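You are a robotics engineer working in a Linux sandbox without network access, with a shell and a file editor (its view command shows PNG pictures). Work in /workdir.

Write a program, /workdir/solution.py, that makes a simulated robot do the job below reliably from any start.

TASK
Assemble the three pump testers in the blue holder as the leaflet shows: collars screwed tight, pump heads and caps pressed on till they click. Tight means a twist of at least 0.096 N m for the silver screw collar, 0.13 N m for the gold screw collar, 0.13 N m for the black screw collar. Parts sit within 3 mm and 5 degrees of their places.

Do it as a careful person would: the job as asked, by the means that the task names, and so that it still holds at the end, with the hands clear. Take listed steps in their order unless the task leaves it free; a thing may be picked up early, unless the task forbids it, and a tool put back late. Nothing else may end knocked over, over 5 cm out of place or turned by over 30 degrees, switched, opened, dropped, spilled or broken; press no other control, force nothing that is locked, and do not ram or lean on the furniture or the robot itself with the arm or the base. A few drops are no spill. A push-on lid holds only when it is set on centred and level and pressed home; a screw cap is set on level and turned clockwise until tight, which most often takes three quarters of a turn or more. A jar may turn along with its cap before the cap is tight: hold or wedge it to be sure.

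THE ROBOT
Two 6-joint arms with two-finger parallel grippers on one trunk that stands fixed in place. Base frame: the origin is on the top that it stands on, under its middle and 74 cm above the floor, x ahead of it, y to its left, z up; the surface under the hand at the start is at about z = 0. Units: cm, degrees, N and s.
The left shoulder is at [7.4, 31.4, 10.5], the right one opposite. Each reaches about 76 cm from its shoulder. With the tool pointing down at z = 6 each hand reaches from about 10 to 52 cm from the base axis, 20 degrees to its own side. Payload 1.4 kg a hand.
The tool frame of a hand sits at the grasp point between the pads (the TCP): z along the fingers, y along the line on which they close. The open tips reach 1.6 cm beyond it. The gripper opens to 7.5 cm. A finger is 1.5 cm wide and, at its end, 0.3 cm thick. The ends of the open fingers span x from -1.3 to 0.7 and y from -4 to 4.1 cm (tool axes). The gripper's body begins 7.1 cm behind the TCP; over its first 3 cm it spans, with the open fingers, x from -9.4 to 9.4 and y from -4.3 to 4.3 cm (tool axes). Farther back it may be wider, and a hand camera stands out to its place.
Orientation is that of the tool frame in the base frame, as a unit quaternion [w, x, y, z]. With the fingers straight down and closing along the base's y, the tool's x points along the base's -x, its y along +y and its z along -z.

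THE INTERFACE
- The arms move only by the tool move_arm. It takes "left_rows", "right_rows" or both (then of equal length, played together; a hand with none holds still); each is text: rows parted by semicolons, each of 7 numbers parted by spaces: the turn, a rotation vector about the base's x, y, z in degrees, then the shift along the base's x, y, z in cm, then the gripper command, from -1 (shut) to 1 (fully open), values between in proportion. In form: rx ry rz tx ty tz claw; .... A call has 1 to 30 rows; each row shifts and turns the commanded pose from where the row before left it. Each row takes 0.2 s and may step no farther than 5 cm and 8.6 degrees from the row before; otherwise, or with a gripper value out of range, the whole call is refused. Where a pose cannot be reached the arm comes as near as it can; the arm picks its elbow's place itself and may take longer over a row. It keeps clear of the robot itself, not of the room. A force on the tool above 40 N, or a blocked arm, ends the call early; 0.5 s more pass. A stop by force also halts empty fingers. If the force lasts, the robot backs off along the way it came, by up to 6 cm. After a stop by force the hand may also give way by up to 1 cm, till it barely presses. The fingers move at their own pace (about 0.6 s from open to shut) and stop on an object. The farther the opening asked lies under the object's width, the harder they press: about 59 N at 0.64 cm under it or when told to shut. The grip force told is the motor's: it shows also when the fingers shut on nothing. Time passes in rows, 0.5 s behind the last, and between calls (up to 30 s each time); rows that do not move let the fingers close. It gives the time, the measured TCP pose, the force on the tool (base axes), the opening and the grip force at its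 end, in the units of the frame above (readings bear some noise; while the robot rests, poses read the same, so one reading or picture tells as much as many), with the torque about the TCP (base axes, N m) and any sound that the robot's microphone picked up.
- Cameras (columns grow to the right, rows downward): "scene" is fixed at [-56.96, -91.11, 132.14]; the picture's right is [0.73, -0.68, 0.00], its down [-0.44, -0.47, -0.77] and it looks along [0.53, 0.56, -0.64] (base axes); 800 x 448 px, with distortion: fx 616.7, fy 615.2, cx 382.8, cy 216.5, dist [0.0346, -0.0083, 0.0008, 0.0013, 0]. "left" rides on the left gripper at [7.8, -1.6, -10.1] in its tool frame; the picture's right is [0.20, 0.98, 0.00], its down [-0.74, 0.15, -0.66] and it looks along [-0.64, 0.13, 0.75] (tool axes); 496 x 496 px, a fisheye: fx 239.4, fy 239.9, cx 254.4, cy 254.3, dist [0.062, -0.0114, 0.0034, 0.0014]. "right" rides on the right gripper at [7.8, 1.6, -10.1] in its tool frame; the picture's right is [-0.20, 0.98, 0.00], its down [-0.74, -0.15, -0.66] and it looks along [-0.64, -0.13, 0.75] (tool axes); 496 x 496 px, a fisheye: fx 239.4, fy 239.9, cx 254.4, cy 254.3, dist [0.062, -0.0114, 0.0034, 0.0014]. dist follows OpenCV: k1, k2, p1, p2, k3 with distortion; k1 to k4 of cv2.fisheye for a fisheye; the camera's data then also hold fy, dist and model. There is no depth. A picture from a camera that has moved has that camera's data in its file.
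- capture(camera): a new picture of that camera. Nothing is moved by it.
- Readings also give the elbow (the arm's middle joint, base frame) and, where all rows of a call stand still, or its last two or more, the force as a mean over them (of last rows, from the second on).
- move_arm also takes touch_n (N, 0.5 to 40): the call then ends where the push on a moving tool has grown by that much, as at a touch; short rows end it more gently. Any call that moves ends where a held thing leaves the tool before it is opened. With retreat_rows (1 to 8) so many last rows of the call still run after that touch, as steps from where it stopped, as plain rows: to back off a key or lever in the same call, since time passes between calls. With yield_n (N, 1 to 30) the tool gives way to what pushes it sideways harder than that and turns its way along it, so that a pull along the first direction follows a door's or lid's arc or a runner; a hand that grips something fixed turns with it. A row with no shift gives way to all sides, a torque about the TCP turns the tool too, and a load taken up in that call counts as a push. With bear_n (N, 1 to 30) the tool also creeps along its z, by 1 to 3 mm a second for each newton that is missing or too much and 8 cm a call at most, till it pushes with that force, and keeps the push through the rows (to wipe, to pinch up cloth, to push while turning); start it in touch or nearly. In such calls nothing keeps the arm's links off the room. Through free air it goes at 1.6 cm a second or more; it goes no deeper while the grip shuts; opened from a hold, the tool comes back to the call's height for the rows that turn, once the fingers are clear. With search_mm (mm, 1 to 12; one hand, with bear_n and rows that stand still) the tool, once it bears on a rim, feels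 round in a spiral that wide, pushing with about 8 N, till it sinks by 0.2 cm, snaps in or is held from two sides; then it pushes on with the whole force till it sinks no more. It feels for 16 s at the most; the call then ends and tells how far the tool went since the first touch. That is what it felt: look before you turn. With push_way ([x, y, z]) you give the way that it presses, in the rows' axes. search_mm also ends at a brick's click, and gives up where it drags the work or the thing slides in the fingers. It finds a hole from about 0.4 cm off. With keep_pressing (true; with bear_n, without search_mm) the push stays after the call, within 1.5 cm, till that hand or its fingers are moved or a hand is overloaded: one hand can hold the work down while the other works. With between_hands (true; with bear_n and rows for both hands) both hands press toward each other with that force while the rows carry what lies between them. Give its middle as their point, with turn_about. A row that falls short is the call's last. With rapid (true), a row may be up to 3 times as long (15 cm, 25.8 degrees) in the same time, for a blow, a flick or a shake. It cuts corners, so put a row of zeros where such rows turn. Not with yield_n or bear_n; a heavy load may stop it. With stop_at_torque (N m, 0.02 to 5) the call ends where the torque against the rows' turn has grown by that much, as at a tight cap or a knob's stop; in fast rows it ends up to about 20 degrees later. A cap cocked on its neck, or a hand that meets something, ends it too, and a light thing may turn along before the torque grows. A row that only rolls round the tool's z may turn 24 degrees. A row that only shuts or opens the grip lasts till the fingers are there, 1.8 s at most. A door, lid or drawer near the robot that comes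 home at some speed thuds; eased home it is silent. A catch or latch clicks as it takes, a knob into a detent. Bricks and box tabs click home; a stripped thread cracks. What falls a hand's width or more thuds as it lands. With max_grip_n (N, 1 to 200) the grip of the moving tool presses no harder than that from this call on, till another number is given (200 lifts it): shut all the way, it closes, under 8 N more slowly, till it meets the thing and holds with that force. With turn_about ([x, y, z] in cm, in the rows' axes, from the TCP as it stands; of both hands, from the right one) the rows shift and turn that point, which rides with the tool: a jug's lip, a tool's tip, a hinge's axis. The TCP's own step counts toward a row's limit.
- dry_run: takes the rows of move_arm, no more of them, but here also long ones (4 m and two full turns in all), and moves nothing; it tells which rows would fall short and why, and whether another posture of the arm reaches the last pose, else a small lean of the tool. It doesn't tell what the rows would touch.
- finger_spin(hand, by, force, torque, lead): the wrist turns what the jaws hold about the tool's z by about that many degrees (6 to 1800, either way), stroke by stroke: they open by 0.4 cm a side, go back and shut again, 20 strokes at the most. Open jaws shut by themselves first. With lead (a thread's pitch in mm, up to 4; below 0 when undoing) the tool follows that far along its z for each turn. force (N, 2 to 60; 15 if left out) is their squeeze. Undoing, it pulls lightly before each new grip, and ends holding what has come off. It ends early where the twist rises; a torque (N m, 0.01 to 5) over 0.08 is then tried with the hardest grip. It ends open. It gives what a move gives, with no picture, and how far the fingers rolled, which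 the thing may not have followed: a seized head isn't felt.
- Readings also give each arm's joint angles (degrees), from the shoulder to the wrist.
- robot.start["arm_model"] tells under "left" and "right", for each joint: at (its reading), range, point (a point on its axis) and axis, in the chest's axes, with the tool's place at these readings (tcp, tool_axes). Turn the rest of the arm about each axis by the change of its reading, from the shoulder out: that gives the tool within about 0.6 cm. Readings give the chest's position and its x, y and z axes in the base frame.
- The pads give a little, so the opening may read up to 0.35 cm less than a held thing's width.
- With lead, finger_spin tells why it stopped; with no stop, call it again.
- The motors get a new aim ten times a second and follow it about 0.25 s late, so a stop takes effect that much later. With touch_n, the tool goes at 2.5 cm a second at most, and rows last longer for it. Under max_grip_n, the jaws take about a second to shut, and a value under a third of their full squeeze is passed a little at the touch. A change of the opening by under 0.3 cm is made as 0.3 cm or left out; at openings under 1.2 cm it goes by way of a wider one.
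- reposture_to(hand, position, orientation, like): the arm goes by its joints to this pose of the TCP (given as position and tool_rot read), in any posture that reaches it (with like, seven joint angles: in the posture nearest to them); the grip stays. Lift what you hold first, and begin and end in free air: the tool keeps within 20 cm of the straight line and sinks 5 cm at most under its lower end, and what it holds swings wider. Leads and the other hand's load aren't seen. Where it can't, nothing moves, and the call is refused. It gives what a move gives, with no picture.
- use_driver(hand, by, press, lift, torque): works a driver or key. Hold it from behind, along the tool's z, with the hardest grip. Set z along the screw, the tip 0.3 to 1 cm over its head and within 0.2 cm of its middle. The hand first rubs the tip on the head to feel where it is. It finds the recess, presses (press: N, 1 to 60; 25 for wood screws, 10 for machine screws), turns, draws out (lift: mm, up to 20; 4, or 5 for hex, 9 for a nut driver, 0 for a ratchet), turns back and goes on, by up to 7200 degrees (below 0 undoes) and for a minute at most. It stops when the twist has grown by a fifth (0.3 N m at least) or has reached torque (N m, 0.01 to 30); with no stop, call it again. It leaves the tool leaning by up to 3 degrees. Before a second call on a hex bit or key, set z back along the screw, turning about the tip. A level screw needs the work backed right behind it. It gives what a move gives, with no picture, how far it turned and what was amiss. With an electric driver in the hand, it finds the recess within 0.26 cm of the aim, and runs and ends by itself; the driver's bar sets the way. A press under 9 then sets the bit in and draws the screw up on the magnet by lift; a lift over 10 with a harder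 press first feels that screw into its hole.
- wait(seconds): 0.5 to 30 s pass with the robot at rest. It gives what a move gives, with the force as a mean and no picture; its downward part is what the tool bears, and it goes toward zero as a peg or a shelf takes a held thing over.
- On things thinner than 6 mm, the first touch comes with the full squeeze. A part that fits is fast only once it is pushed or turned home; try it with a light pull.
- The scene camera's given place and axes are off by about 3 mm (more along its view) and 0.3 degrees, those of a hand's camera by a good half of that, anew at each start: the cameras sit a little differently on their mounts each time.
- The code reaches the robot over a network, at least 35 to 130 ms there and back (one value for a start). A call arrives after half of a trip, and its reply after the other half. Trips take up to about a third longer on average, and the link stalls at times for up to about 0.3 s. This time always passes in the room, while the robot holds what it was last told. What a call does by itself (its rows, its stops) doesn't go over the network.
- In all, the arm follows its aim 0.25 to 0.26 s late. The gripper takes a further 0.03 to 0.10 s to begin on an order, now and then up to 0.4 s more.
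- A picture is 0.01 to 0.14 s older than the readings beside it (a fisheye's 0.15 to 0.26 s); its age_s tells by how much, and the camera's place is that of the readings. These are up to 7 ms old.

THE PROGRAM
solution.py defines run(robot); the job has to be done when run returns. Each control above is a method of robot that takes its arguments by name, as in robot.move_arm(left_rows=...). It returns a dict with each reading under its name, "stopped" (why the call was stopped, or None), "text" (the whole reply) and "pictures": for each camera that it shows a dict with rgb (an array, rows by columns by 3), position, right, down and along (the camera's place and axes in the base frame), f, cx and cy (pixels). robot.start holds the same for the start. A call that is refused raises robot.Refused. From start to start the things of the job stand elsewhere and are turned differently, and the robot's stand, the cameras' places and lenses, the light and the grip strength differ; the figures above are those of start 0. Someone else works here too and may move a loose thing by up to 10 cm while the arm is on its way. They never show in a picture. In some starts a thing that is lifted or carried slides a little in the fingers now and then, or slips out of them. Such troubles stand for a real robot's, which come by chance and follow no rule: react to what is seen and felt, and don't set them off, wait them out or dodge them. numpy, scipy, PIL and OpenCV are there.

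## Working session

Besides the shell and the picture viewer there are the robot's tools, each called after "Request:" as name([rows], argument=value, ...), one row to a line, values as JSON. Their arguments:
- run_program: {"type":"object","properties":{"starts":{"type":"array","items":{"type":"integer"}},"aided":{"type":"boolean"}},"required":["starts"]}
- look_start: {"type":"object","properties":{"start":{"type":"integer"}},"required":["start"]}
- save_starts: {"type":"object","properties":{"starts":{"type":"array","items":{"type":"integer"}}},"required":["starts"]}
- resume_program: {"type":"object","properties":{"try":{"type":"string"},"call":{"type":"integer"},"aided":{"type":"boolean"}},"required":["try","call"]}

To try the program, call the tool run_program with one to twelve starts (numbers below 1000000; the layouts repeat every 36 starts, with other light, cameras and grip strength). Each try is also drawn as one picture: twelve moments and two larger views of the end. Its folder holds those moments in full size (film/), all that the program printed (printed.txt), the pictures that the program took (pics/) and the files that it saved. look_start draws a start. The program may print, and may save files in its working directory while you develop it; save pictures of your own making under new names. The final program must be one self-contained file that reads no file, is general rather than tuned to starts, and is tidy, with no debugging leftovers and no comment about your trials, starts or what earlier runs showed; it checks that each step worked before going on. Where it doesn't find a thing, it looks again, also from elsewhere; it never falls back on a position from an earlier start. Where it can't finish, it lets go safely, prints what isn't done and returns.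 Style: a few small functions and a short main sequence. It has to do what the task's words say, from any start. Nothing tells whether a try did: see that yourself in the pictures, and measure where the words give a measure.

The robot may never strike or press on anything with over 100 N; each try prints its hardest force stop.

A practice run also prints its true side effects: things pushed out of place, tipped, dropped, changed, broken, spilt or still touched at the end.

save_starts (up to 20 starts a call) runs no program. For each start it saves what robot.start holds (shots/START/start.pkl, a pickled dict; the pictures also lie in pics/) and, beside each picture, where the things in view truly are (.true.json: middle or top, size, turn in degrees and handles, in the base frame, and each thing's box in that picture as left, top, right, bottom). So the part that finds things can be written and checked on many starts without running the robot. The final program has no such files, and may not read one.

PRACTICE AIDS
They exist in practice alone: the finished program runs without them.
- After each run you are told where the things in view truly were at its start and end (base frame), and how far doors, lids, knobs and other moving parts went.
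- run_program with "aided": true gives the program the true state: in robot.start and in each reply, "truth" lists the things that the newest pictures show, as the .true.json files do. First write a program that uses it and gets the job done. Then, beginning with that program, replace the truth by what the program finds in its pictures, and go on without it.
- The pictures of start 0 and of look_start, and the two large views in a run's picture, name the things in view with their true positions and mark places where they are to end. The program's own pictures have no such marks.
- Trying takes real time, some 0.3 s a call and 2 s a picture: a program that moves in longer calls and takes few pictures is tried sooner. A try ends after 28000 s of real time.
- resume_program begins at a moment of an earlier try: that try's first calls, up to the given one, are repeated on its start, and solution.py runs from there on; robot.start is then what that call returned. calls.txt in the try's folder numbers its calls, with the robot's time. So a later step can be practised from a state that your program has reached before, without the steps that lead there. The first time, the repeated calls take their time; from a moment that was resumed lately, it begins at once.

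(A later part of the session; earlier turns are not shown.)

```bash
cd /workdir && sed -n 1,45p src/b_arm.py; cat src/c_cell.py
```

```text
# ---------------------------------------------------------------- one arm

# A calibration holds the joints' zero and scale errors, their sag per N m, the turn and the
# shift of the camera on its mount, and the shift of the shoulder.
CALIBRATION_MEAN = np.r_[np.zeros(12), vec(0.05, 0.2, 0.2, 0.6) * DEG, np.zeros(9)]
CALIBRATION_SIGMA = np.r_[[2.5 * DEG] * 6, 0.002, 0.008, [0.004] * 3, 0.002, vec(0.05, 0.15, 0.3, 0.4) * DEG,
                          [0.2 * DEG] * 3, [0.16] * 3, 0.8, 0.4, 0.5]
FULL_OPENING = 7.5
GRIP = vec(0, 0, 0.9)  # the point between the fingertips that holds a part
STIFFNESS = vec(80, 80, 80, 10, 10, 10)  # N m per radian
LEVERS = vec(36, 34, 30, 20, 20, 13)  # about how many cm the hand moves per radian
SIGNS = grid([1], *[(1, -1)] * 5)
PRESSES = range(6, 43, 3)
FADE = (2.4, 2.05, 1.7, 1.4, 1.15, 0.9, 0.7, 0)  # how a tremor dies away, in units of the friction


def friction(q):
    """How far friction can keep each joint from its aim."""
    return (vec(0.28, 0.3, 0.3, 0.65, 0.54, 0.43) + 0.065 * np.r_[0, np.abs(gravity(q)[:2]), 0, 0, 0]) * DEG


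class Arm:
    """Moves one arm through true tool poses, which its calibration links to the motors' angles."""

    def __init__(self, robot, name):
        self.robot, self.name, self.side = robot, name, SIDE[name]
        self.nominal, self.calibration = vec(6, 30 * self.side, 10.5), CALIBRATION_MEAN.copy()
        self.opening, self.part, self.held, self.held_width = FULL_OPENING, None, None, 0.0
        self.bias, self.doubt, self.clicked, self.adrift = np.zeros(6), 1.0, False, False
        self.read(robot.start)
        self.aim = self.motors.copy()
        p, R = forward(self.nominal, self.motors)
        lens = View(robot.start["pictures"][name])
        self.mount = R.T @ (lens.t - p), R.T @ lens.R

    def read(self, reply):
        """Takes a reply's readings; the tool's pose refines the coarsely rounded joint angles."""
        self.reply, self.width = reply, reply[self.name + "_width"]
        self.clicked |= bool(re.search("snap|click", str(reply.get("heard"))))
        self.force = np.array(reply[self.name + "_contact_force"])
        self.moment = np.array(reply[self.name + "_moment"])
        q = np.delete(reply[self.name + "_joint angles"], 2) * DEG
        if self.side > 0:


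# ---------------------------------------------------------------- the work station

@dataclass(frozen=True)
class Tester:
    """Sizes of the parts of one tester, and where its pocket and its pump are."""
    bottle: str
    colour: str
    pump: str
    pocket_y: float
    rack_y: float
    width: float
    height: float
    pump_length: float
    neck: float
    collar: float
    head: float
    twist: float


TESTERS = (Tester("serum", "silver", "short", 8.5, 25, 3.0, 8.2, 9.9, 1.8, 2.45, 1.5, 0.096),
           Tester("foundation", "gold", "medium", 0.0, 37, 3.5, 9.2, 10.9, 2.1, 2.75, 1.65, 0.13),
           Tester("cleanser", "black", "long", -8.5, 31, 4.2, 10.6, 12.3, 2.4, 3.05, 1.8, 0.13))

# The holder's frame lies on the table under its middle pocket; the pump rack is bolted beside it.
HOLDER_TOP, POCKET_FLOOR, RACK_X, RACK_TOP = 3.2, 0.6, 6.4, 10.7
HOLDER_FACE = (-4.83, 3.61, -13.02, 13.02)
HOLDER_MARKS = np.vstack([outline(rectangle(*HOLDER_FACE, HOLDER_TOP), (14, 40, 14, 40))] + [
    outline(rectangle(-s, s, t.pocket_y - s, t.pocket_y + s, HOLDER_TOP), [7] * 4, -1)
    for t in TESTERS for s in [t.width / 2 + 0.04]])
HOLDER_CORNERS = grid(HOLDER_FACE[:2], HOLDER_FACE[2:], (POCKET_FLOOR, HOLDER_TOP))
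LEAN = turn(1, 30 * DEG)
LEAFLET = [Solid(vec(7.6, 0, 13.2), vec(0.3, 21, 15.3), 0, LEAN), box((0, -21, 0), (19.3, 21, 0.4)),
           box((9, -13, 0), (17, 13, 14))]
STATION = [box((-4.87, -13, 0), (3.66, 13, HOLDER_TOP)), box((-4.87, -15.3, 0), (3.66, 15.3, 0.3)),
           box((-3.6, -14.9, 0), (2.4, 14.9, 0.8)), box((4.3, 21.4, 9.5), (8.5, 40.6, RACK_TOP)),
           box((4.4, 21.9, 0), (8.4, 22.8, 10)), box((4.4, 39.2, 0), (8.4, 40.1, 10)),
           box((4.1, 19.7, 0), (8.6, 42.3, 0.3)), box((5.6, 20, 0), (7.2, 42, 0.8)),
           Solid(vec(21.1, 23, 13.2), vec(0.3, 21, 15.3), 0, LEAN.T), box((9.3, 2, 0), (28.6, 44, 0.25))]
STATION += [Solid(vec(16.2, y, 10), vec(1.8, 0.3, 10.6), 0, turn(1, 0.26)) for y in (10.4, 35.6)]
IRONING_BOARD = [box((-10, 60.5, 0), (28, 120, 14.5)), box((-4, 76, 0), (30, 88, 29))]
LEEWAY = 0.25  # by how much a hold may come closer to things than their rough shapes allow
TABLE_PATCHES = (21, 0, 99), (2, 0, 15), (2, 70, 25), (2, -70, 25)  # near edge, middle and half width


class Cell:
    """What the robot knows: its arms, the holder's pose, the leaflet and the parts."""

    def __init__(self, robot):
        self.robot = robot
        self.arms = [Arm(robot, name) for name in SIDE]
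        self.holder, self.leaflet, self.parts, self.views = None, None, [], []
        self.tried = []  # rows (part's name, arm, tool's place, tool's axes) of the holds used so far
        self.leeway = LEEWAY
        self.unknown_height = 11  # how high things whose place is not known may stand on the table

    def frame(self, holder=None):
        x, y, yaw = self.holder if holder is None else holder
        return vec(x, y, 0), turn(2, yaw)

    def furniture(self, arm=None):
        """What stands fixed, but for the arm's own column; a leaflet not found yet counts wherever it may be."""
        solids = ROBOT_SOLIDS + [solid.moved(*self.frame()) for solid in STATION + IRONING_BOARD]
        solids += [post(*other.shoulder[:2], COLUMN, 0.5 if other is arm else 14) for other in self.arms]
        leaflets = [self.leaflet] if self.leaflet is not None else [vec(34.5, self.holder[1] - y, 0) for y in (20, 29)]
        return solids + [solid.moved(*self.frame(leaflet)) for leaflet in leaflets for solid in LEAFLET]

    def solids(self, arm, without=()):
        """All that an arm has to keep clear of; the other arm counts as parked."""
        other = self.arms[arm is self.arms[0]]
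        centres, radii = arm_balls(other.shoulder, parked(other.side)[None], vec(-1, 0, -6, 11)[None])
        balls = [post(*c[:2], r, c[2] + r, c[2] - r) for c, r in zip(centres[0, ::2], radii[::2])]
        unknown = [box((x, y - w, 0), (70, y + w, self.unknown_height)) for x, y, w in TABLE_PATCHES if self.unknown_height]
        return self.furniture(arm) + unknown + self.part_solids([arm.part, *without]) + balls

    def part_solids(self, without=()):
        return [solid for part in self.parts if part.p is not None and part not in without for solid in part.solids()]

    def go(self, arm, p, R):
        """Parks the other arm and takes this one to a pose."""
        self.park(self.arms[arm is self.arms[0]])
        arm.travel(p, R, self.solids(arm))

    def park(self, arm):
        if not arm.is_parked:
            arm.travel(*forward(arm.shoulder, parked(arm.side)), self.solids(arm))


def top_view(view, image, xs, ys, z):
    """An image as seen from above on the level plane z; rows go with x and columns with y."""
    return sample(image, view.project(np.stack(np.broadcast_arrays(xs[:, None], ys, z), -1)))


def find_holder(cell):
    """Leans the arms back, which lifts them off the table, and looks round for the holder's blue top."""
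    xs, ys = np.arange(10, 50, 0.25), np.arange(-55, 55, 0.25)
    blue = np.zeros((len(xs), len(ys)), np.float32)
    for arm in cell.arms:
        arm.swing(arm.aim - vec(0, 28, 0, 0, 0, 0) * DEG)
    for bearing in (-40, -10, 20):
        for arm in cell.arms:
            arm.swing(vec(bearing * arm.side, -42, 120, 55, 90, 0) * DEG)
            view = arm.look()
            blue = np.maximum(blue, top_view(view, np.float32(blueness(view.rgb) > 0.08), xs, ys, 2.6))
        cover = cv2.blur(blue, (104, 36))
        i, j = np.unravel_index(cv2.GaussianBlur(cover, (0, 0), 3).argmax(), cover.shape)
        if cover[i, j] > 0.6:
            cell.holder = vec(xs[i] + 0.6, ys[j], 0)
            break
    for arm in cell.arms:
        arm.swing(parked(arm.side))
    if cell.holder is None:
        raise Hopeless("the blue holder is not to be seen")


def in_camera(marks, R, t):
    return (marks - np.array([t, np.zeros(3), np.zeros(3)])) @ R


def nudged(view, x):
    return view.R @ exp(x[:3]), view.t + x[3:]


def fit_blue_patch(cell, view, sigma):
    """Nudges a view's pose till the holder's outline covers the blue patch in the picture."""
    p, R = cell.frame()
    _, labels, stats, middles = cv2.connectedComponentsWithStats(np.uint8(cv2.blur(blueness(view.rgb), (3, 3)) > 0.1))
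    if len(stats) < 2:
        return np.zeros(6)
    best = 1 + np.argmax(stats[1:, 4] / (1 + (norm(middles[1:] - view.project(p + 3 * UP)) / 50) ** 2))
    border = max(cv2.findContours(np.uint8(labels == best), cv2.RETR_EXTERNAL, cv2.CHAIN_APPROX_NONE)[0], key=len)
    rays = view.rays(border[::4, 0])

    def outside(x):
        Rc, t = nudged(view, x)
        corners = unit((HOLDER_CORNERS @ R.T + p - t) @ Rc)
        hull = corners[cv2.convexHull(np.float32(corners[:, :2] / corners[:, 2:]), returnPoints=False)[:, 0]]
        sides = unit(np.cross(hull, np.roll(hull, 1, 0)))
        return 120 * (rays @ (sides.T * np.sign(sides @ corners.mean(0)))).min(1)

    x = np.zeros(6)
    for robust in (20, 5, 1):
        x = solve(outside, x, sigma, np.zeros(6), robust, 5)[0]
    return x


def fit_holder(cell, view, sigma, x=np.zeros(6), reaches=(4, 2.5, 2.5)):
    """Nudges a view's pose onto the edges of the holder's top; gives the nudge and the edge points that fit."""
    p, R = cell.frame()
    marks = HOLDER_MARKS @ R.T + np.array([p, np.zeros(3), np.zeros(3)])
    marks = marks[visible(view, marks[:, 0], cell.part_solids())]
    if len(marks) < 30:
        return x, []
    for reach in reaches:
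        at, normal = edge_normals(view, in_camera(marks, *nudged(view, x)))
        colours = profiles(view.rgb, at, normal, reach)
        top = np.median(colours[:, -8:], 1)
        change = norm(colours - top[:, None])
        offset, strength = steepest((change[:, :-6] - change[:, 6:])[:, 5:-5], reach)
        good = (strength > 4) & (blueness(top) > 0.08)
        edges = np.c_[(marks[:, 0] - p) @ R, at + offset[:, None] * normal, normal][good]
        x = solve(lambda x: edge_misses(view, *nudged(view, x), edges, (p, R)) / 0.4,
                  x, sigma, np.zeros(6), reach / 2.5, 3)[0]
    return x, edges[np.abs(edge_misses(view, *nudged(view, x), edges, (p, R))) < 0.6]


def edge_misses(view, Rc, t, edges, frame):
    """Pixels by which points of a thing miss their edges; rows of `edges` are (point, pixel, normal)."""
    seen = view.lens((edges[:, :3] @ frame[1].T + frame[0] - t) @ Rc)
    return ((seen - edges[:, 3:5]) * edges[:, 5:]).sum(1)


def behind(solids, eye, points):
    """Which points are hidden from an eye by solids."""
    line = points[None] if eye is None else eye + np.linspace(0.1, 0.97, 40)[:, None, None] * (points - eye)
    hidden = np.zeros(len(points), bool)
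    for solid in solids:
        hidden |= (solid.distance(line) < 0.15).any(0)
    return hidden


def past_hand(arm, width, X):
    """Which points (in the frame of the arm's camera) are in the picture and not behind the hand."""
    t, M = arm.camera_mount()
    balls = hand_balls(arm.side, width)[len(BOOM):]
    centres = (balls[:, :3] - t) @ M
    apart = np.arccos(np.clip(unit(X) @ unit(centres).T, -1, 1)) - np.arcsin(balls[:, 3] / norm(centres))
    framed = (unit(X)[..., 2] > 0.45) & (np.abs(unit(X)[..., :2]).max(-1) < 0.815)
    return framed & ((apart > 0.015) | (norm(X)[..., None] < norm(centres) - balls[:, 3])).all(-1)


def visible(view, points, hiding):
    return past_hand(view.arm, view.width, (points - view.t) @ view.R) & ~behind(hiding, view.t, points)


def matching_rays(views):
    """Rows (i, j, ray in view i, ray in view j) for the features that pairs of views share."""
    features, rows = [], [np.zeros((0, 8))]
    for view in views:
        grey = cv2.cvtColor(np.uint8(view.rgb), cv2.COLOR_RGB2GRAY)
        points, looks = cv2.SIFT_create(600, contrastThreshold=0.02).detectAndCompute(grey, None)
        rays = view.rays(np.array([point.pt for point in points]) - 0.25)
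        clear = past_hand(view.arm, view.width, 60 * rays)
        features.append((rays[clear], unit(looks[clear])))
    for i, j in combinations(range(len(views)), 2):
        unlike = 1 - features[i][1] @ features[j][1].T
        best, second = np.partition(unlike, 1, 1)[:, :2].T
        a, b = features[i][0], features[j][0][unlike.argmin(1)]
        u, v = a @ views[i].R.T, b @ views[j].R.T
        good = (best < 0.56 * second) & (np.abs(skew(u, v, views[i].t - views[j].t)) < 1.5 * DEG) & ((u * v).sum(1) > 0.7)
        if good.sum() >= 4:
            rows.append(np.c_[np.tile([i, j], (len(a), 1)), a, b][good][:40])
    return np.vstack(rows)


def skew(u, v, baseline):
    """The angle by which rays from two eyes miss each other."""
    a, b = np.cross(unit(baseline), u), np.cross(unit(baseline), v)
    return (a * v).sum(1) / np.sqrt((a * a + b * b).sum(1) + 1e-9)


def calibrate(cell, matches=np.zeros((0, 8))):
    """Fits both arms' calibrations and the holder's pose to its edges and to matching features."""
    motors = np.array([view.motors for view in cell.views])
    i, j = matches[:, :2].T.astype(int)

    def cameras(x):
        Rc, t = np.zeros((len(motors), 3, 3)), np.zeros((len(motors), 3))
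        for arm, calibration in zip(cell.arms, x[3:].reshape(2, -1)):
            own = np.array([view.arm is arm for view in cell.views])
            Rc[own], t[own] = arm.camera(motors[own], calibration)
        return Rc, t

    def misses(x):
        Rc, t = cameras(x)
        u, v = (np.einsum("nij,nj->ni", Rc[k], ray) for k, ray in ((i, matches[:, 2:5]), (j, matches[:, 5:])))
        return np.concatenate([skew(u, v, t[i] - t[j]) / (0.3 * DEG)] + [
            edge_misses(view, Rc[k], t[k], view.edges[::3], cell.frame(x[:3])) / 1.2
            for k, view in enumerate(cell.views) if len(view.edges)])

    x = np.r_[cell.holder, cell.arms[0].calibration, cell.arms[1].calibration]
    sigma = np.r_[2, 2, 0.3 * DEG, CALIBRATION_SIGMA, CALIBRATION_SIGMA]
    for robust in (30, 4, 1):
        x = solve(misses, x, sigma, np.r_[x[:2], 0, CALIBRATION_MEAN, CALIBRATION_MEAN], robust, 2)[0]
    cell.holder = x[:3]
    for arm, calibration in zip(cell.arms, x[3:].reshape(2, -1)):
        arm.calibration = calibration
    for view, Rc, t in zip(cell.views, *cameras(x)):
        view.R, view.t = Rc, t


def sight_holder(cell, view):
    """Finds the holder's edges in a picture taken from a pose that may be well off."""
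    sigma = np.repeat([3 * DEG, 1.2], 3)
    fits = [fit_holder(cell, view, sigma, x, (8, 5, 3, 2.5, 2.5))[1] for x in (np.zeros(6), fit_blue_patch(cell, view, sigma))]
    edges = max(fits, key=len)
    view.edges = edges if len(edges) >= 120 else []
    return len(view.edges) > 0


def viewpoints(cell, arm, margin, useful):
    """Free tool poses at random for which `useful` holds, with the poses of the camera there."""
    r, bearing, z, yaw, tilt = RANDOM.uniform((14, -1.75, 13, -1.7, -0.1), (60, 1.75, 36, 1.7, 1.2), (40000, 5)).T
    p = np.c_[r * np.cos(bearing), r * np.sin(bearing), z] + arm.shoulder * vec(1, 1, 0)
    R = attitude(bearing + yaw, tilt)
    t, M = arm.camera_mount()
    poses = p, R, R @ M, p + R @ t
    kept = np.flatnonzero(arm.slack(inverse(arm.shoulder, p, R)) > 3 * DEG)
    kept = kept[useful(poses[2][kept], poses[3][kept])][:1200]
    kept = kept[arm.clearance(inverse(arm.shoulder, p[kept], R[kept]), cell.solids(arm)) > margin] if len(kept) else kept
    return [values[kept] for values in poses]


def calibrate_arm(cell, arm, wanted=6):
    """Looks at the holder from postures as unlike each other as can be."""
    centre, axes = cell.frame()
    corners = HOLDER_CORNERS[1::2] @ axes.T + centre

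    def shows_holder(Rc, t):
        rays = unit((corners - t[:, None]) @ Rc)
        return ((rays[..., 2] > 0.58) & (rays[..., 1] < -0.13)).all(1) & (t[:, 2] > 0.5 * norm(t - centre))

    p, R, _, t = viewpoints(cell, arm, 3.4, shows_holder)
    distance = norm(t - centre)
    q = inverse(arm.shoulder, p, R) * vec(1, 1, 1, 1, 1, 0.6)
    novelty, seen = np.full(len(q), 1.5), 0
    for _ in range(2 * wanted if len(q) else 0):
        i = np.argmax(novelty - 0.03 * distance)
        novelty = np.minimum(novelty, norm(q - q[i]))
        cell.go(arm, p[i], R[i])
        cell.views.append(arm.look())
        if sight_holder(cell, cell.views[-1]):
            seen += 1
            calibrate(cell)
        if seen == wanted:
            break
    if seen < 3:
        raise Trouble(f"the {arm.name} camera cannot make out the holder")


def table_points(cell, arm):
    """Points all over the arm's half of the table."""
    points = grid(np.arange(2, 52, 3.0), cell.holder[1] + np.arange(-57, 56, 3.0), [1.0])
    return points[points[:, 1] * arm.side > -4]


def sight(arm, Rc, t, points):
    """How well points show (0 to 1) from poses of an arm's camera, if only its hand is in the way."""
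    X = (points - t[:, None]) @ Rc
    rays = unit(X)
    clear = (rays[..., 1] < -0.12) & (rays[..., 2] > 0.52) & (np.abs(rays[..., :2]).max(-1) < 0.8)
    return clear * np.clip((t[:, None, 2] / norm(X) - 0.35) * 3, 0, 1) * np.clip((62 - norm(X)) / 25, 0, 1)


def survey(cell, arm, points, views):
    """Adds to the views till they show the points well from two sides, as far as the arm can."""
    fixed = cell.furniture() + cell.part_solids()
    points = points[~behind(fixed, None, points)]
    p, R, Rc, t = viewpoints(cell, arm, 2.6, lambda Rc, t: sight(arm, Rc, t, points[::9]).sum(1) > 0.5)
    quality = sight(arm, Rc, t, points)
    for _ in range(8 if len(p) else 0):
        need = np.full(len(points), 2.2)
        for view in views:
            need -= sight(view.arm, view.R[None], view.t[None], points)[0] * ~behind(fixed, view.t, points)
        apart = np.min([norm(t - view.t) for view in views], 0, initial=10) / 10
        gain = np.minimum(quality, np.maximum(need, 0)) @ np.maximum(need, 0) * apart
        i = np.argmax(gain)
        if gain[i] < 0.015 * len(points):
            break
        quality[i] = 0
        cell.go(arm, p[i], R[i])
        views.append(arm.look())
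```

```bash
cd /workdir && cat src/g_skills.py src/h_main.py
```

```text
# ---------------------------------------------------------------- taking a part

SQUEEZE = {"bottle": 35, "pump": 45, "collar": 55, "head": 55, "cap": 15}
SLIDES = grid(np.arange(-8, 9) * 0.075, (-0.08, 0, 0.08), np.arange(-38, 15) * 0.075)  # along the pads, across them, up
SLIDE_PROOF = {"bottle": 0.13, "pump": 0.08, "collar": 0.1, "cap": 0.13}  # how much better a slide has to fit a picture


def locate(cell, part, view):
    """Corrects a part's place from a close picture; tells whether the picture shows it."""
    hiding = cell.furniture() + cell.part_solids([part])
    reach = 1.5 if part.on_table else 0.7
    ranges, steps = [reach * MOTIONS[0], reach * MOTIONS[1]], [25, 25]
    if part.kind == "bottle" or abs(part.R[2, 2]) < 0.5:
        ranges, steps = ranges + [20 * DEG * MOTIONS[5]], steps + [9]
    seen, score = fit(part, view, ranges, steps, hiding)
    if score + 0.45 * paint_fit(seen, view, hiding if part.on_table else ()) < 0.36:
        return False
    part.go(seen)
    orient(cell, part, [view])
    return True


def hover(cell, part, move, height):
    """Takes the open fingers over a part; gives the tool's pose for the grasp."""
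    p, R = tool_pose(part, move.grasp, move.spin, move.pitch)
    cell.tried.append((str(part), move.arm, p, R))
    move.arm.opening = move.grasp.width + PLAY
    cell.go(move.arm, p + height * UP, R)
    return p, R


def approach(cell, part, move):
    """Brings the open fingers round a part; gives the picture from just above, and whether it showed the part."""
    arm, height = move.arm, min(part.rise, 5)
    planned = hover(cell, part, move, height)
    view = arm.look()
    if not (seen := locate(cell, part, view)) and part.on_table:
        raise part.lost("is not where it was")
    p, R = tool_pose(part, move.grasp, move.spin, move.pitch)
    if norm(p - planned[0]) > 1.2 or norm(log(R @ planned[1].T)) > 15 * DEG:
        raise Trouble(f"the {part} lies otherwise than thought")
    arm.settle(p + height * UP, R, 0.3, 2)
    arm.settle(p, R, 0.12, 5)
    if norm(arm.miss(p, R)[:3] / vec(0.45, 0.45, 0.8)) > 1:
        raise Trouble(f"the fingers are held up on their way to the {part}")
    return view, seen


def measure_hold(cell, arm, part, before):
    """Sees how a part sits in the fingers; the picture from before the grasp helps to tell the depth."""
    view = arm.look()
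    p, R = arm.pose()
    level, across = unit(np.cross(UP, R[:, 1])), R[:, 1]
    centred = part.moved(sideways(across * ((p - part.middle) @ across)))
    seen = fit(centred, view, [sideways(0.45 * level), sideways(0.12 * across)], (13, 3), cell.furniture())[0]
    along = (seen.p - centred.p) @ level
    slopes = [ray @ level / ray[2] for ray in p + R @ GRIP - [before.t, view.t]]
    best, up = np.linalg.lstsq([[1, -slopes[0]], [1, -slopes[1]], [0, 0.75]], [0, along, 0], rcond=None)[0]
    part.go(seen.moved(sideways((best - along) * level + up * UP)))
    arm.hold(part)


def pick(cell, part, move):
    """Grips a part and lifts it clear."""
    arm, rise = move.arm, part.rise
    view, seen = approach(cell, part, move)
    across = tool_pose(part, move.grasp, move.spin, move.pitch)[1][:, 1]
    arm.grip(0, SQUEEZE[part.kind])
    if not -0.5 < arm.width - move.grasp.width < (0.45 if part.engaged or move.grasp.roll else 0.2):
        raise Trouble(f"the fingers do not hold the {part}") if seen else part.lost("is gone", fell=True)
    if not part.engaged:
        part.go(part.moved(np.r_[0, 0, 0, np.cross(across, arm.pose()[1][:, 1])]))
        measure_hold(cell, arm, part, view)
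        arm.lift(rise)


def has_slid(cell, arm, refit=False):
    """Sees whether the part has slid or swung in the fingers, and notes it if so. They hide too much of a head."""
    if (part := arm.part).kind == "head":
        return False
    view, (p, R), hiding = arm.look(), arm.pose(), cell.part_solids([part])
    shifts = SLIDES @ [unit(np.cross(UP, R[:, 1])), R[:, 1], UP]
    scores = edge_fit(part, view, shifts @ MOTIONS[:3], hiding) - 0.1 * np.minimum(norm(shifts), 1) ** 2
    seen, gain = part.moved(sideways(shifts[scores.argmax()])), scores.max() - scores[norm(shifts) < 0.25].max()
    slid = gain > SLIDE_PROOF[part.kind] and (part.kind != "bottle" or norm(seen.p - part.p) > 0.45)
    if scores.max() < 0.2:
        tilts = np.arange(-50, 51, 2.5)[:, None] * DEG * R[:, 1]
        swings = np.c_[(exp(tilts) - np.eye(3)) @ (part.middle - p - R @ GRIP), tilts]
        swings = np.vstack([swings + z * MOTIONS[2] for z in np.arange(-1.2, 0.7, 0.1)])
        if (scores := edge_fit(part, view, swings, hiding)).max() > 0.3:
            seen, slid = part.moved(swings[scores.argmax()]), True
    if slid or refit and scores.max() > 0.2:
        part.go(seen)
        arm.hold(part)
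    return slid


# ---------------------------------------------------------------- seating a part

REST = {"bottle": 0, "pump": 0, "collar": 0.6, "head": 0.1, "cap": 0.1}  # above its seat, before it is fastened
OVERHANG = {"bottle": 0.08, "collar": -0.08, "head": 0.07, "cap": 0.22}  # toward the camera, beyond where it seems to be
HOPS = sorted(grid(range(-5, 6), range(-2, 3)) @ [(1, 0), (0.5, 0.87)], key=lambda hop: norm(hop * vec(1, 1.4)))[:23]
FIRM_SQUEEZE = 36
SCREWING_SQUEEZE = 21  # the fingers slip before the thread can come to harm


def as_seen(cell, view, part):
    """A part that is fixed to the holder, moved to where a picture shows the holder to be."""
    nudge, edges = fit_holder(cell, view, np.repeat([0.3 * DEG, 0.2], 3))
    Rc, t = nudged(view, nudge * (len(edges) > 25))
    return Part(part.kind, part.tester, view.t + view.R @ Rc.T @ (part.p - t), part.R)


def stack_lean(cell, view, goal, seen):
    """How the parts below a goal lean in their pocket: the shift for each cm above the holder."""
    leans = grid(*[np.linspace(-4, 4, 33) * DEG] * 2, [0])
    turns, pivot = np.cross(UP, leans), seen.p + (HOLDER_TOP - goal.p[2]) * UP
    scores = -0.02 * (norm(leans) / (2 * DEG)) ** 2
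    for part in cell.parts:
        if part.tester is goal.tester and part.done:
            shifted = part.placed(seen.p - goal.p, np.eye(3))
            motions = np.c_[np.cross(turns, shifted.middle - pivot), turns]
            scores += edge_fit(shifted, view, motions, cell.furniture() + cell.part_solids([part]))
    return leans[scores.argmax()]


def carry(cell, arm, goal):
    """Takes the held part over a goal; gives the goal, spun to suit the hold."""
    for _ in range(3):
        score, spun = placing(cell, arm, goal)
        if score <= 0:
            raise Trouble(f"no room to put the {goal} down as it is held")
        cell.go(arm, *arm.bringing(spun, goal.rise))
        if not has_slid(cell, arm, refit=goal.kind == "bottle"):
            return spun
    raise Trouble(f"the {goal} does not stay still in the fingers")


def height_over(arm, goal):
    return (arm.part.p - goal.p)[2]


def lower(arm, goal, floor, steps=(0.6,)):
    """Lowers the held part over a goal till it rests on something or gets to a floor; gives its height."""
    for step in steps:
        height, before = height_over(arm, goal), np.inf
        while floor < height < before - 0.25:
            arm.line(*arm.bringing(goal, max(height - step, floor - step / 2)), 0.25, 0, FADE[4:])
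            height, before = height_over(arm, goal), height
    return height


def hand_axes(arm, goal):
    """The level directions, over a goal, toward the hand's camera and along the line on which the fingers close."""
    closing = arm.bringing(goal)[1][:, 1]
    return np.array([np.cross(UP, closing), closing])


def beside(arm, goal, along, across):
    return goal.moved(sideways(vec(along, across) @ hand_axes(arm, goal)))


def room_over(cell, arm, goal, height):
    p, R = arm.bringing(goal, height)
    return hold_room(cell, arm, goal, p[None], R[None], arm.width, 0.5)[0]


def touch_down(cell, arm, goal):
    """Sets the held part on the ledge beside the opening; gives by how much it lands higher than thought."""
    (aside, height), errors = goal.ledge(), []
    way = max((1, -1), key=lambda way: room_over(cell, arm, beside(arm, goal, 0, way * aside), height))
    for more in (0, 0.35, -0.35):
        spot = beside(arm, goal, 0, way * (aside + more))
        arm.settle(*arm.bringing(spot, height + 0.9), 0.15, 3)
        errors.append(lower(arm, spot, height - 1, (0.6, 1)) - height)
        arm.line(*arm.bringing(spot, height + max(errors[-1], 0) + 0.6), fade=[0])
        if errors[-1] > -0.5:
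            break
    return max(errors) * (abs(max(errors)) < 1)


def gauge(cell, arm, goal):
    """The goal as it is seen from close by and felt. An error in height shows one along the line of sight."""
    height, axes = goal.ledge()[1], hand_axes(arm, goal)
    arm.settle(*arm.bringing(goal, height + 0.9), 0.3, 2)
    view = arm.look()
    seen = as_seen(cell, view, goal)
    lean = axes @ stack_lean(cell, view, goal, seen) * (goal.p[2] + height - HOLDER_TOP)
    seen = beside(arm, seen, *lean * vec(0.45, 1.15))
    error, ray = touch_down(cell, arm, seen), view.t - arm.part.p
    along = 0.75 * np.clip(ray @ axes[0] / max(ray[2], 1), -0.8, 0.8) * np.clip(error, -0.6, 0.6)
    seen = beside(arm, seen.moved(sideways(error * UP)), along - OVERHANG[goal.kind], 0.07 * (goal.kind == "collar"))
    arm.line(*arm.bringing(seen, height + 0.6), fade=[0])
    return seen


def peck(arm, goal, gate, drop):
    """Lowers the held part gently from just above an edge; gives how far it gets past."""
    arm.settle(*arm.bringing(goal, gate + 0.25 + min(drop, 2) / 3), 0.1, 2)
    return gate - lower(arm, goal, gate - 0.7 * drop)


def coax(arm, goal, gate, drop):
    """Bears lightly on a part that sticks, and nudges it about; gives the last aim, and how far it is past the edge."""
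    for nudge in (0, 0), (0.17, 0), (-0.17, 0), (0, 0.17), (0, -0.17):
        aim = beside(arm, goal, *nudge)
        arm.line(*arm.bringing(aim, height_over(arm, goal) - 0.4), 0.25, 2.5, FADE[4:])
        if (depth := gate - height_over(arm, goal) - 0.08) > drop / 2:
            break
    return aim, depth


def feel_in(cell, arm, goal, gate, drop, play):
    """Gets the held part past an edge, trying ever farther to the side; gives the goal as it was felt, or None."""
    stalls = [0.0]
    for k, hop in enumerate(hop for hop in HOPS if play * norm(hop) < 1.1):
        aim, usual = beside(arm, goal, *play * hop), np.median(stalls)
        stalls.append(depth := peck(arm, aim, gate, drop))
        if abs(depth) <= drop / 2 and not -0.2 < depth - usual < 0.12 and goal.kind != "pump":
            aim, depth = coax(arm, aim, gate, drop)
        if goal.kind != "collar" and (depth > drop / 2 or k % 4 == 1) and has_slid(cell, arm) or depth < -drop / 2:
            break
        if depth > drop / 2:
            return aim
        arm.line(*arm.bringing(aim, gate + 0.25 + min(drop, 2) / 3), fade=[0])
    return None


def goes_in(cell, arm, goal):
    """Lowers the held part into its seat; tells whether it has come to rest there."""
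    rest, seen = REST[goal.kind], gauge(cell, arm, goal) if goal.kind != "pump" else None
    for gate in goal.gates():
        if goal.kind == "pump":
            arm.settle(*arm.bringing(goal, gate[0] + 0.9), 0.3, 2)
            seen = as_seen(cell, arm.look(), goal)
        if not (felt := feel_in(cell, arm, seen, *gate)):
            return False
    if lower(arm, felt, rest - 0.8) > rest + 0.45:
        arm.line(*arm.bringing(felt, rest), 0.5, 8)
    return -0.6 < height_over(arm, felt) - rest < 0.9


def insert(cell, arm, goal):
    """Takes the held part to a seat and puts it in, starting afresh from above if it does not go."""
    for _ in range(4 if goal.kind == "pump" else 2):
        spun = carry(cell, arm, goal)
        cell.tried.append((str(goal), arm, *arm.bringing(spun)))
        arm.grip(0, max(SQUEEZE[goal.kind], FIRM_SQUEEZE))
        if goes_in(cell, arm, spun):
            return
        arm.lift(goal.rise - height_over(arm, goal))
    if goal.kind == "head" and arm.part.fell:  # its two ends look alike, so it may have landed the other way up
        arm.part.go(arm.part.moved(np.r_[0, 0, 0, np.pi * arm.part.R[:, 0]]))
        arm.hold(arm.part)
    raise Trouble(f"the {goal} does not go in")


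def press(arm, part):
    """Pushes the gripped part down harder and harder, as far as the posture allows, till it clicks."""
    arm.grip(0, max(SQUEEZE[part.kind], FIRM_SQUEEZE))
    (p, R), most = arm.pose(), arm.strength(arm.joints()[None], arm.width)[0]
    for force in PRESSES:
        if arm.clicked or force > most or norm(arm.force) > 36 or arm.push(vec(*p[:2], arm.pose()[0][2]), R, force):
            break
    if not arm.clicked:
        raise Trouble(f"the {part} does not click")


def stroke(arm, axis, p, R, start, end, twist):
    """Turns the gripped collar clockwise; gives the angle reached, and whether the collar withstands the twist."""
    angle, width, firm, wary = start, arm.width, 0, 0
    while angle > end + DEG and firm < 3 and arm.width > width - 0.3:
        ahead = max(angle - (4 if wary else 20) * DEG, end)
        arm.orbit(axis, p, R, angle, ahead, 2.5)
        angle, lag = ahead, (arm.aim - arm.motors - arm.bias)[5] * STIFFNESS[5]
        wary = 6 if min(lag, arm.moment[2]) > 0.17 else max(wary - 1, 0)
        firm += min(lag, arm.moment[2]) > twist
    return angle, firm >= 2


def screw(cell, arm, collar):
    """Turns the gripped collar, stroke by stroke, till it is tight; a stop that comes early is tried again."""
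    (p, R), axis, width = arm.pose(), collar.p, collar.tester.collar
    angles = np.arange(-240, 241, 5) * DEG
    T = turn(2, angles)
    blocked = angles[hold_room(cell, arm, collar, axis + T @ (p - axis), T @ R, width, 0.6) < 0.4]
    last, first = blocked[blocked < 0].max() + 5 * DEG, blocked[blocked > 0].min() - 5 * DEG
    start, stops, limit = 0.0, 0, collar.turned + 1300 * DEG
    while collar.turned < limit and first - last > 30 * DEG:
        arm.grip(0, SCREWING_SQUEEZE + np.clip(collar.turned - 14.5, 0, 6))
        if not -0.5 < arm.width - width < 0.45:
            raise Trouble(f"the fingers do not hold the {collar}")
        end, tight = stroke(arm, axis, p, R, start, last, 0.1 + 1.4 * collar.tester.twist)
        sunk = 0.3 / (2 * np.pi) * np.diff(np.minimum(collar.turned + vec(0, start - end), 4 * np.pi))[0]
        collar.turned, p, stops = collar.turned + start - end, p - sunk * UP, tight * (stops + 1)
        if stops > (0 if collar.turned > 650 * DEG else 2):
            return
        arm.push(*arm.pose(), 0)
        arm.grip(width + PLAY)
        arm.orbit(axis, p, R, end, start := first)
        arm.settle(axis + turn(2, first) @ (p - axis), turn(2, first) @ R, 0.12, 3)
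    collar.turned = 0.0
    raise Trouble(f"the {collar} does not get tight")


def release(arm, height):
    """Eases off, opens the fingers (wider if the arm may drift) and draws them up."""
    p, R = arm.pose()
    arm.push(p, R, 0)
    arm.grip(min(max(arm.width, 1) + PLAY * (2.5 if arm.adrift else 1), FULL_OPENING))
    if arm.adrift:
        arm.regain()
        arm.line(p, R)
    arm.lift(height)


def shows(cell, part, arm=None, tries=4):
    """Whether a part shows at its place in the holder or the rack, if need be from other sides."""
    for k in range(tries):
        if k or arm is None:
            move = direct_move(cell, part)
            hover(cell, part, move, min(part.rise, 4))
            arm = move.arm
        view = arm.look()
        ranges, hiding = [0.6 * MOTIONS[2], sideways(0.2 * view.R[:, 0])], cell.furniture() + cell.part_solids([part])
        seen, score = fit(as_seen(cell, view, part), view, ranges, (13, 5), hiding)
        if score > 0.26 and score + 0.45 * paint_fit(seen, view) > 0.37:
            return True
    return False


def seat(cell, arm, part):
    """Brings the gripped part to its seat and fastens it there."""
    goal, arm.clicked = part.seated(cell), False
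    if not part.engaged:
        insert(cell, arm, goal)
    arm.part, part.engaged = None, True
    if part.kind == "collar":
        screw(cell, arm, part)
    elif part.kind in PRESSED:
        press(arm, part)
    part.go(goal)
    part.done, cell.leeway = True, LEEWAY
    release(arm, min(part.rise, 4))
    if part.kind not in PRESSED and not shows(cell, part, arm):
        raise part.lost("does not show at its seat", fell=True)


def set_down(cell, arm, spot):
    """Stands or lays the held part on the table, or hangs a pump back in its rack."""
    part = arm.part
    if spot.on_table:
        spot = carry(cell, arm, spot)
        arm.settle(*arm.bringing(spot, 0.6), 0.15, 3)
        lower(arm, spot, -1.5)
        spot = part.resting(part.middle, spot.R)
    else:
        insert(cell, arm, spot)
    release(arm, 4)
    part.go(spot)


# ---------------------------------------------------------------- the job

def explore(cell):
    """Calibrates both arms on the holder, then finds the leaflet and the parts."""
    find_holder(cell)
    for arm in cell.arms:
        calibrate_arm(cell, arm)
        survey(cell, arm, table_points(cell, arm), cell.views)
    for view in cell.views:
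        edges = fit_holder(cell, view, np.repeat([0.5 * DEG, 0.3], 3))[1]
        view.edges = edges if len(edges) > 100 else []
    calibrate(cell, matching_rays(cell.views))
    find_leaflet(cell)
    for part in cell.parts:
        if part.kind == "pump":
            part.go(part.racked(cell))
    find_parts(cell, [part for part in cell.parts if part.p is None], cell.views)
    cell.unknown_height = 0


def fell_home(cell, part):
    """Whether a part that slipped out over its seat, or over the rack, has dropped in there."""
    seat = part.seated(cell)
    for home in [seat] + [part.racked(cell)] * (part.kind == "pump"):
        if part.fell and norm((part.missed[0] - home.p)[:2]) < 2 and part.missed[0][2] > home.middle[2]:
            part.go(home)
            if shows(cell, part, tries=2):
                part.engaged = home is seat
                return True
            part.p = None
    return False


def search(cell, part):
    """Looks for a lost part, first round where it was and then all over the table."""
    cell.unknown_height = part.tester.height + 0.4 if part.kind == "bottle" else 4
    views = []
    for radius, enough in (13, 0.36), (25, 0.36), (200, 0.36), (200, 0.27):
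        for arm in sorted(cell.arms, key=lambda arm: arm.is_parked):
            points = table_points(cell, arm)
            if part.missed:
                points = points[norm((points - part.missed[0])[:, :2]) < radius]
            if len(points) > 8:
                survey(cell, arm, points, views)
        find_parts(cell, [part], views, part.fell or radius > 13, enough)
        if part.p is not None:
            height, cell.unknown_height = cell.unknown_height, 0
            if hold_scores(cell, part).max() > 0:
                return
            part.p, cell.unknown_height = None, height
    raise Hopeless(f"the {part} is not to be found")


def back_off(cell):
    """After a trouble: lifts the working hand clear, and puts down what it holds."""
    for arm in cell.arms:
        if arm.is_parked:
            continue
        if not arm.part and arm.opening == 0:
            release(arm, 4.5)
        else:
            arm.lift(arm.part.seated(cell).rise + 0.5 if arm.part else 4.5)
        if part := arm.part:
            has_slid(cell, arm)
            spots = [part.racked(cell)] if part.kind == "pump" else free_spots(cell, part)
            set_down(cell, arm, max(spots, key=lambda spot: placing(cell, arm, spot)[0]))


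def next_move(cell, parts):
    """Makes one carry toward getting the parts of a step seated."""
    for part in cell.parts:
        if part.p is None and not fell_home(cell, part):
            search(cell, part)
        if part.engaged and not part.done:
            part.go(part.seated(cell).moved(sideways(REST[part.kind] / 2 * UP)))
    early = hemmed_in(cell) if not any(part.done for part in cell.parts) else None
    part, move = early or choose(cell, parts)
    pick(cell, part, move)
    if move.goal.on_table:
        set_down(cell, move.arm, move.goal)
    else:
        seat(cell, move.arm, part)


def assemble(cell):
    """Works through the leaflet's steps, and tries again where something goes wrong."""
    troubled = False
    for _ in range(45):
        if not (left := [part for part in cell.parts if not part.done]):
            return
        try:
            if troubled:
                back_off(cell)
            troubled = False
            next_move(cell, [part for part in left if part.kind == left[0].kind])
        except Trouble as trouble:
            print(f"Trying again: {trouble}.")
            troubled = True
    raise Hopeless("too many tries")


def wind_up(cell):
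    """Puts down what is still held, and parks both arms."""
    for _ in range(3):
        try:
            back_off(cell)
            for arm in cell.arms:
                cell.park(arm)
            return
        except Trouble as trouble:
            print(f"While clearing the hands: {trouble}.")


def run(robot):
    cell = Cell(robot)
    cell.parts = [Part(kind, tester) for kind in KINDS for tester in TESTERS]
    try:
        explore(cell)
        assemble(cell)
    except (Trouble, Hopeless) as trouble:
        print(f"Stopping: {trouble}.")
    wind_up(cell)
    left = [str(part) for part in cell.parts if not part.done]
    print("Not done: " + ", ".join(left) if left else "All three testers are assembled.")
```

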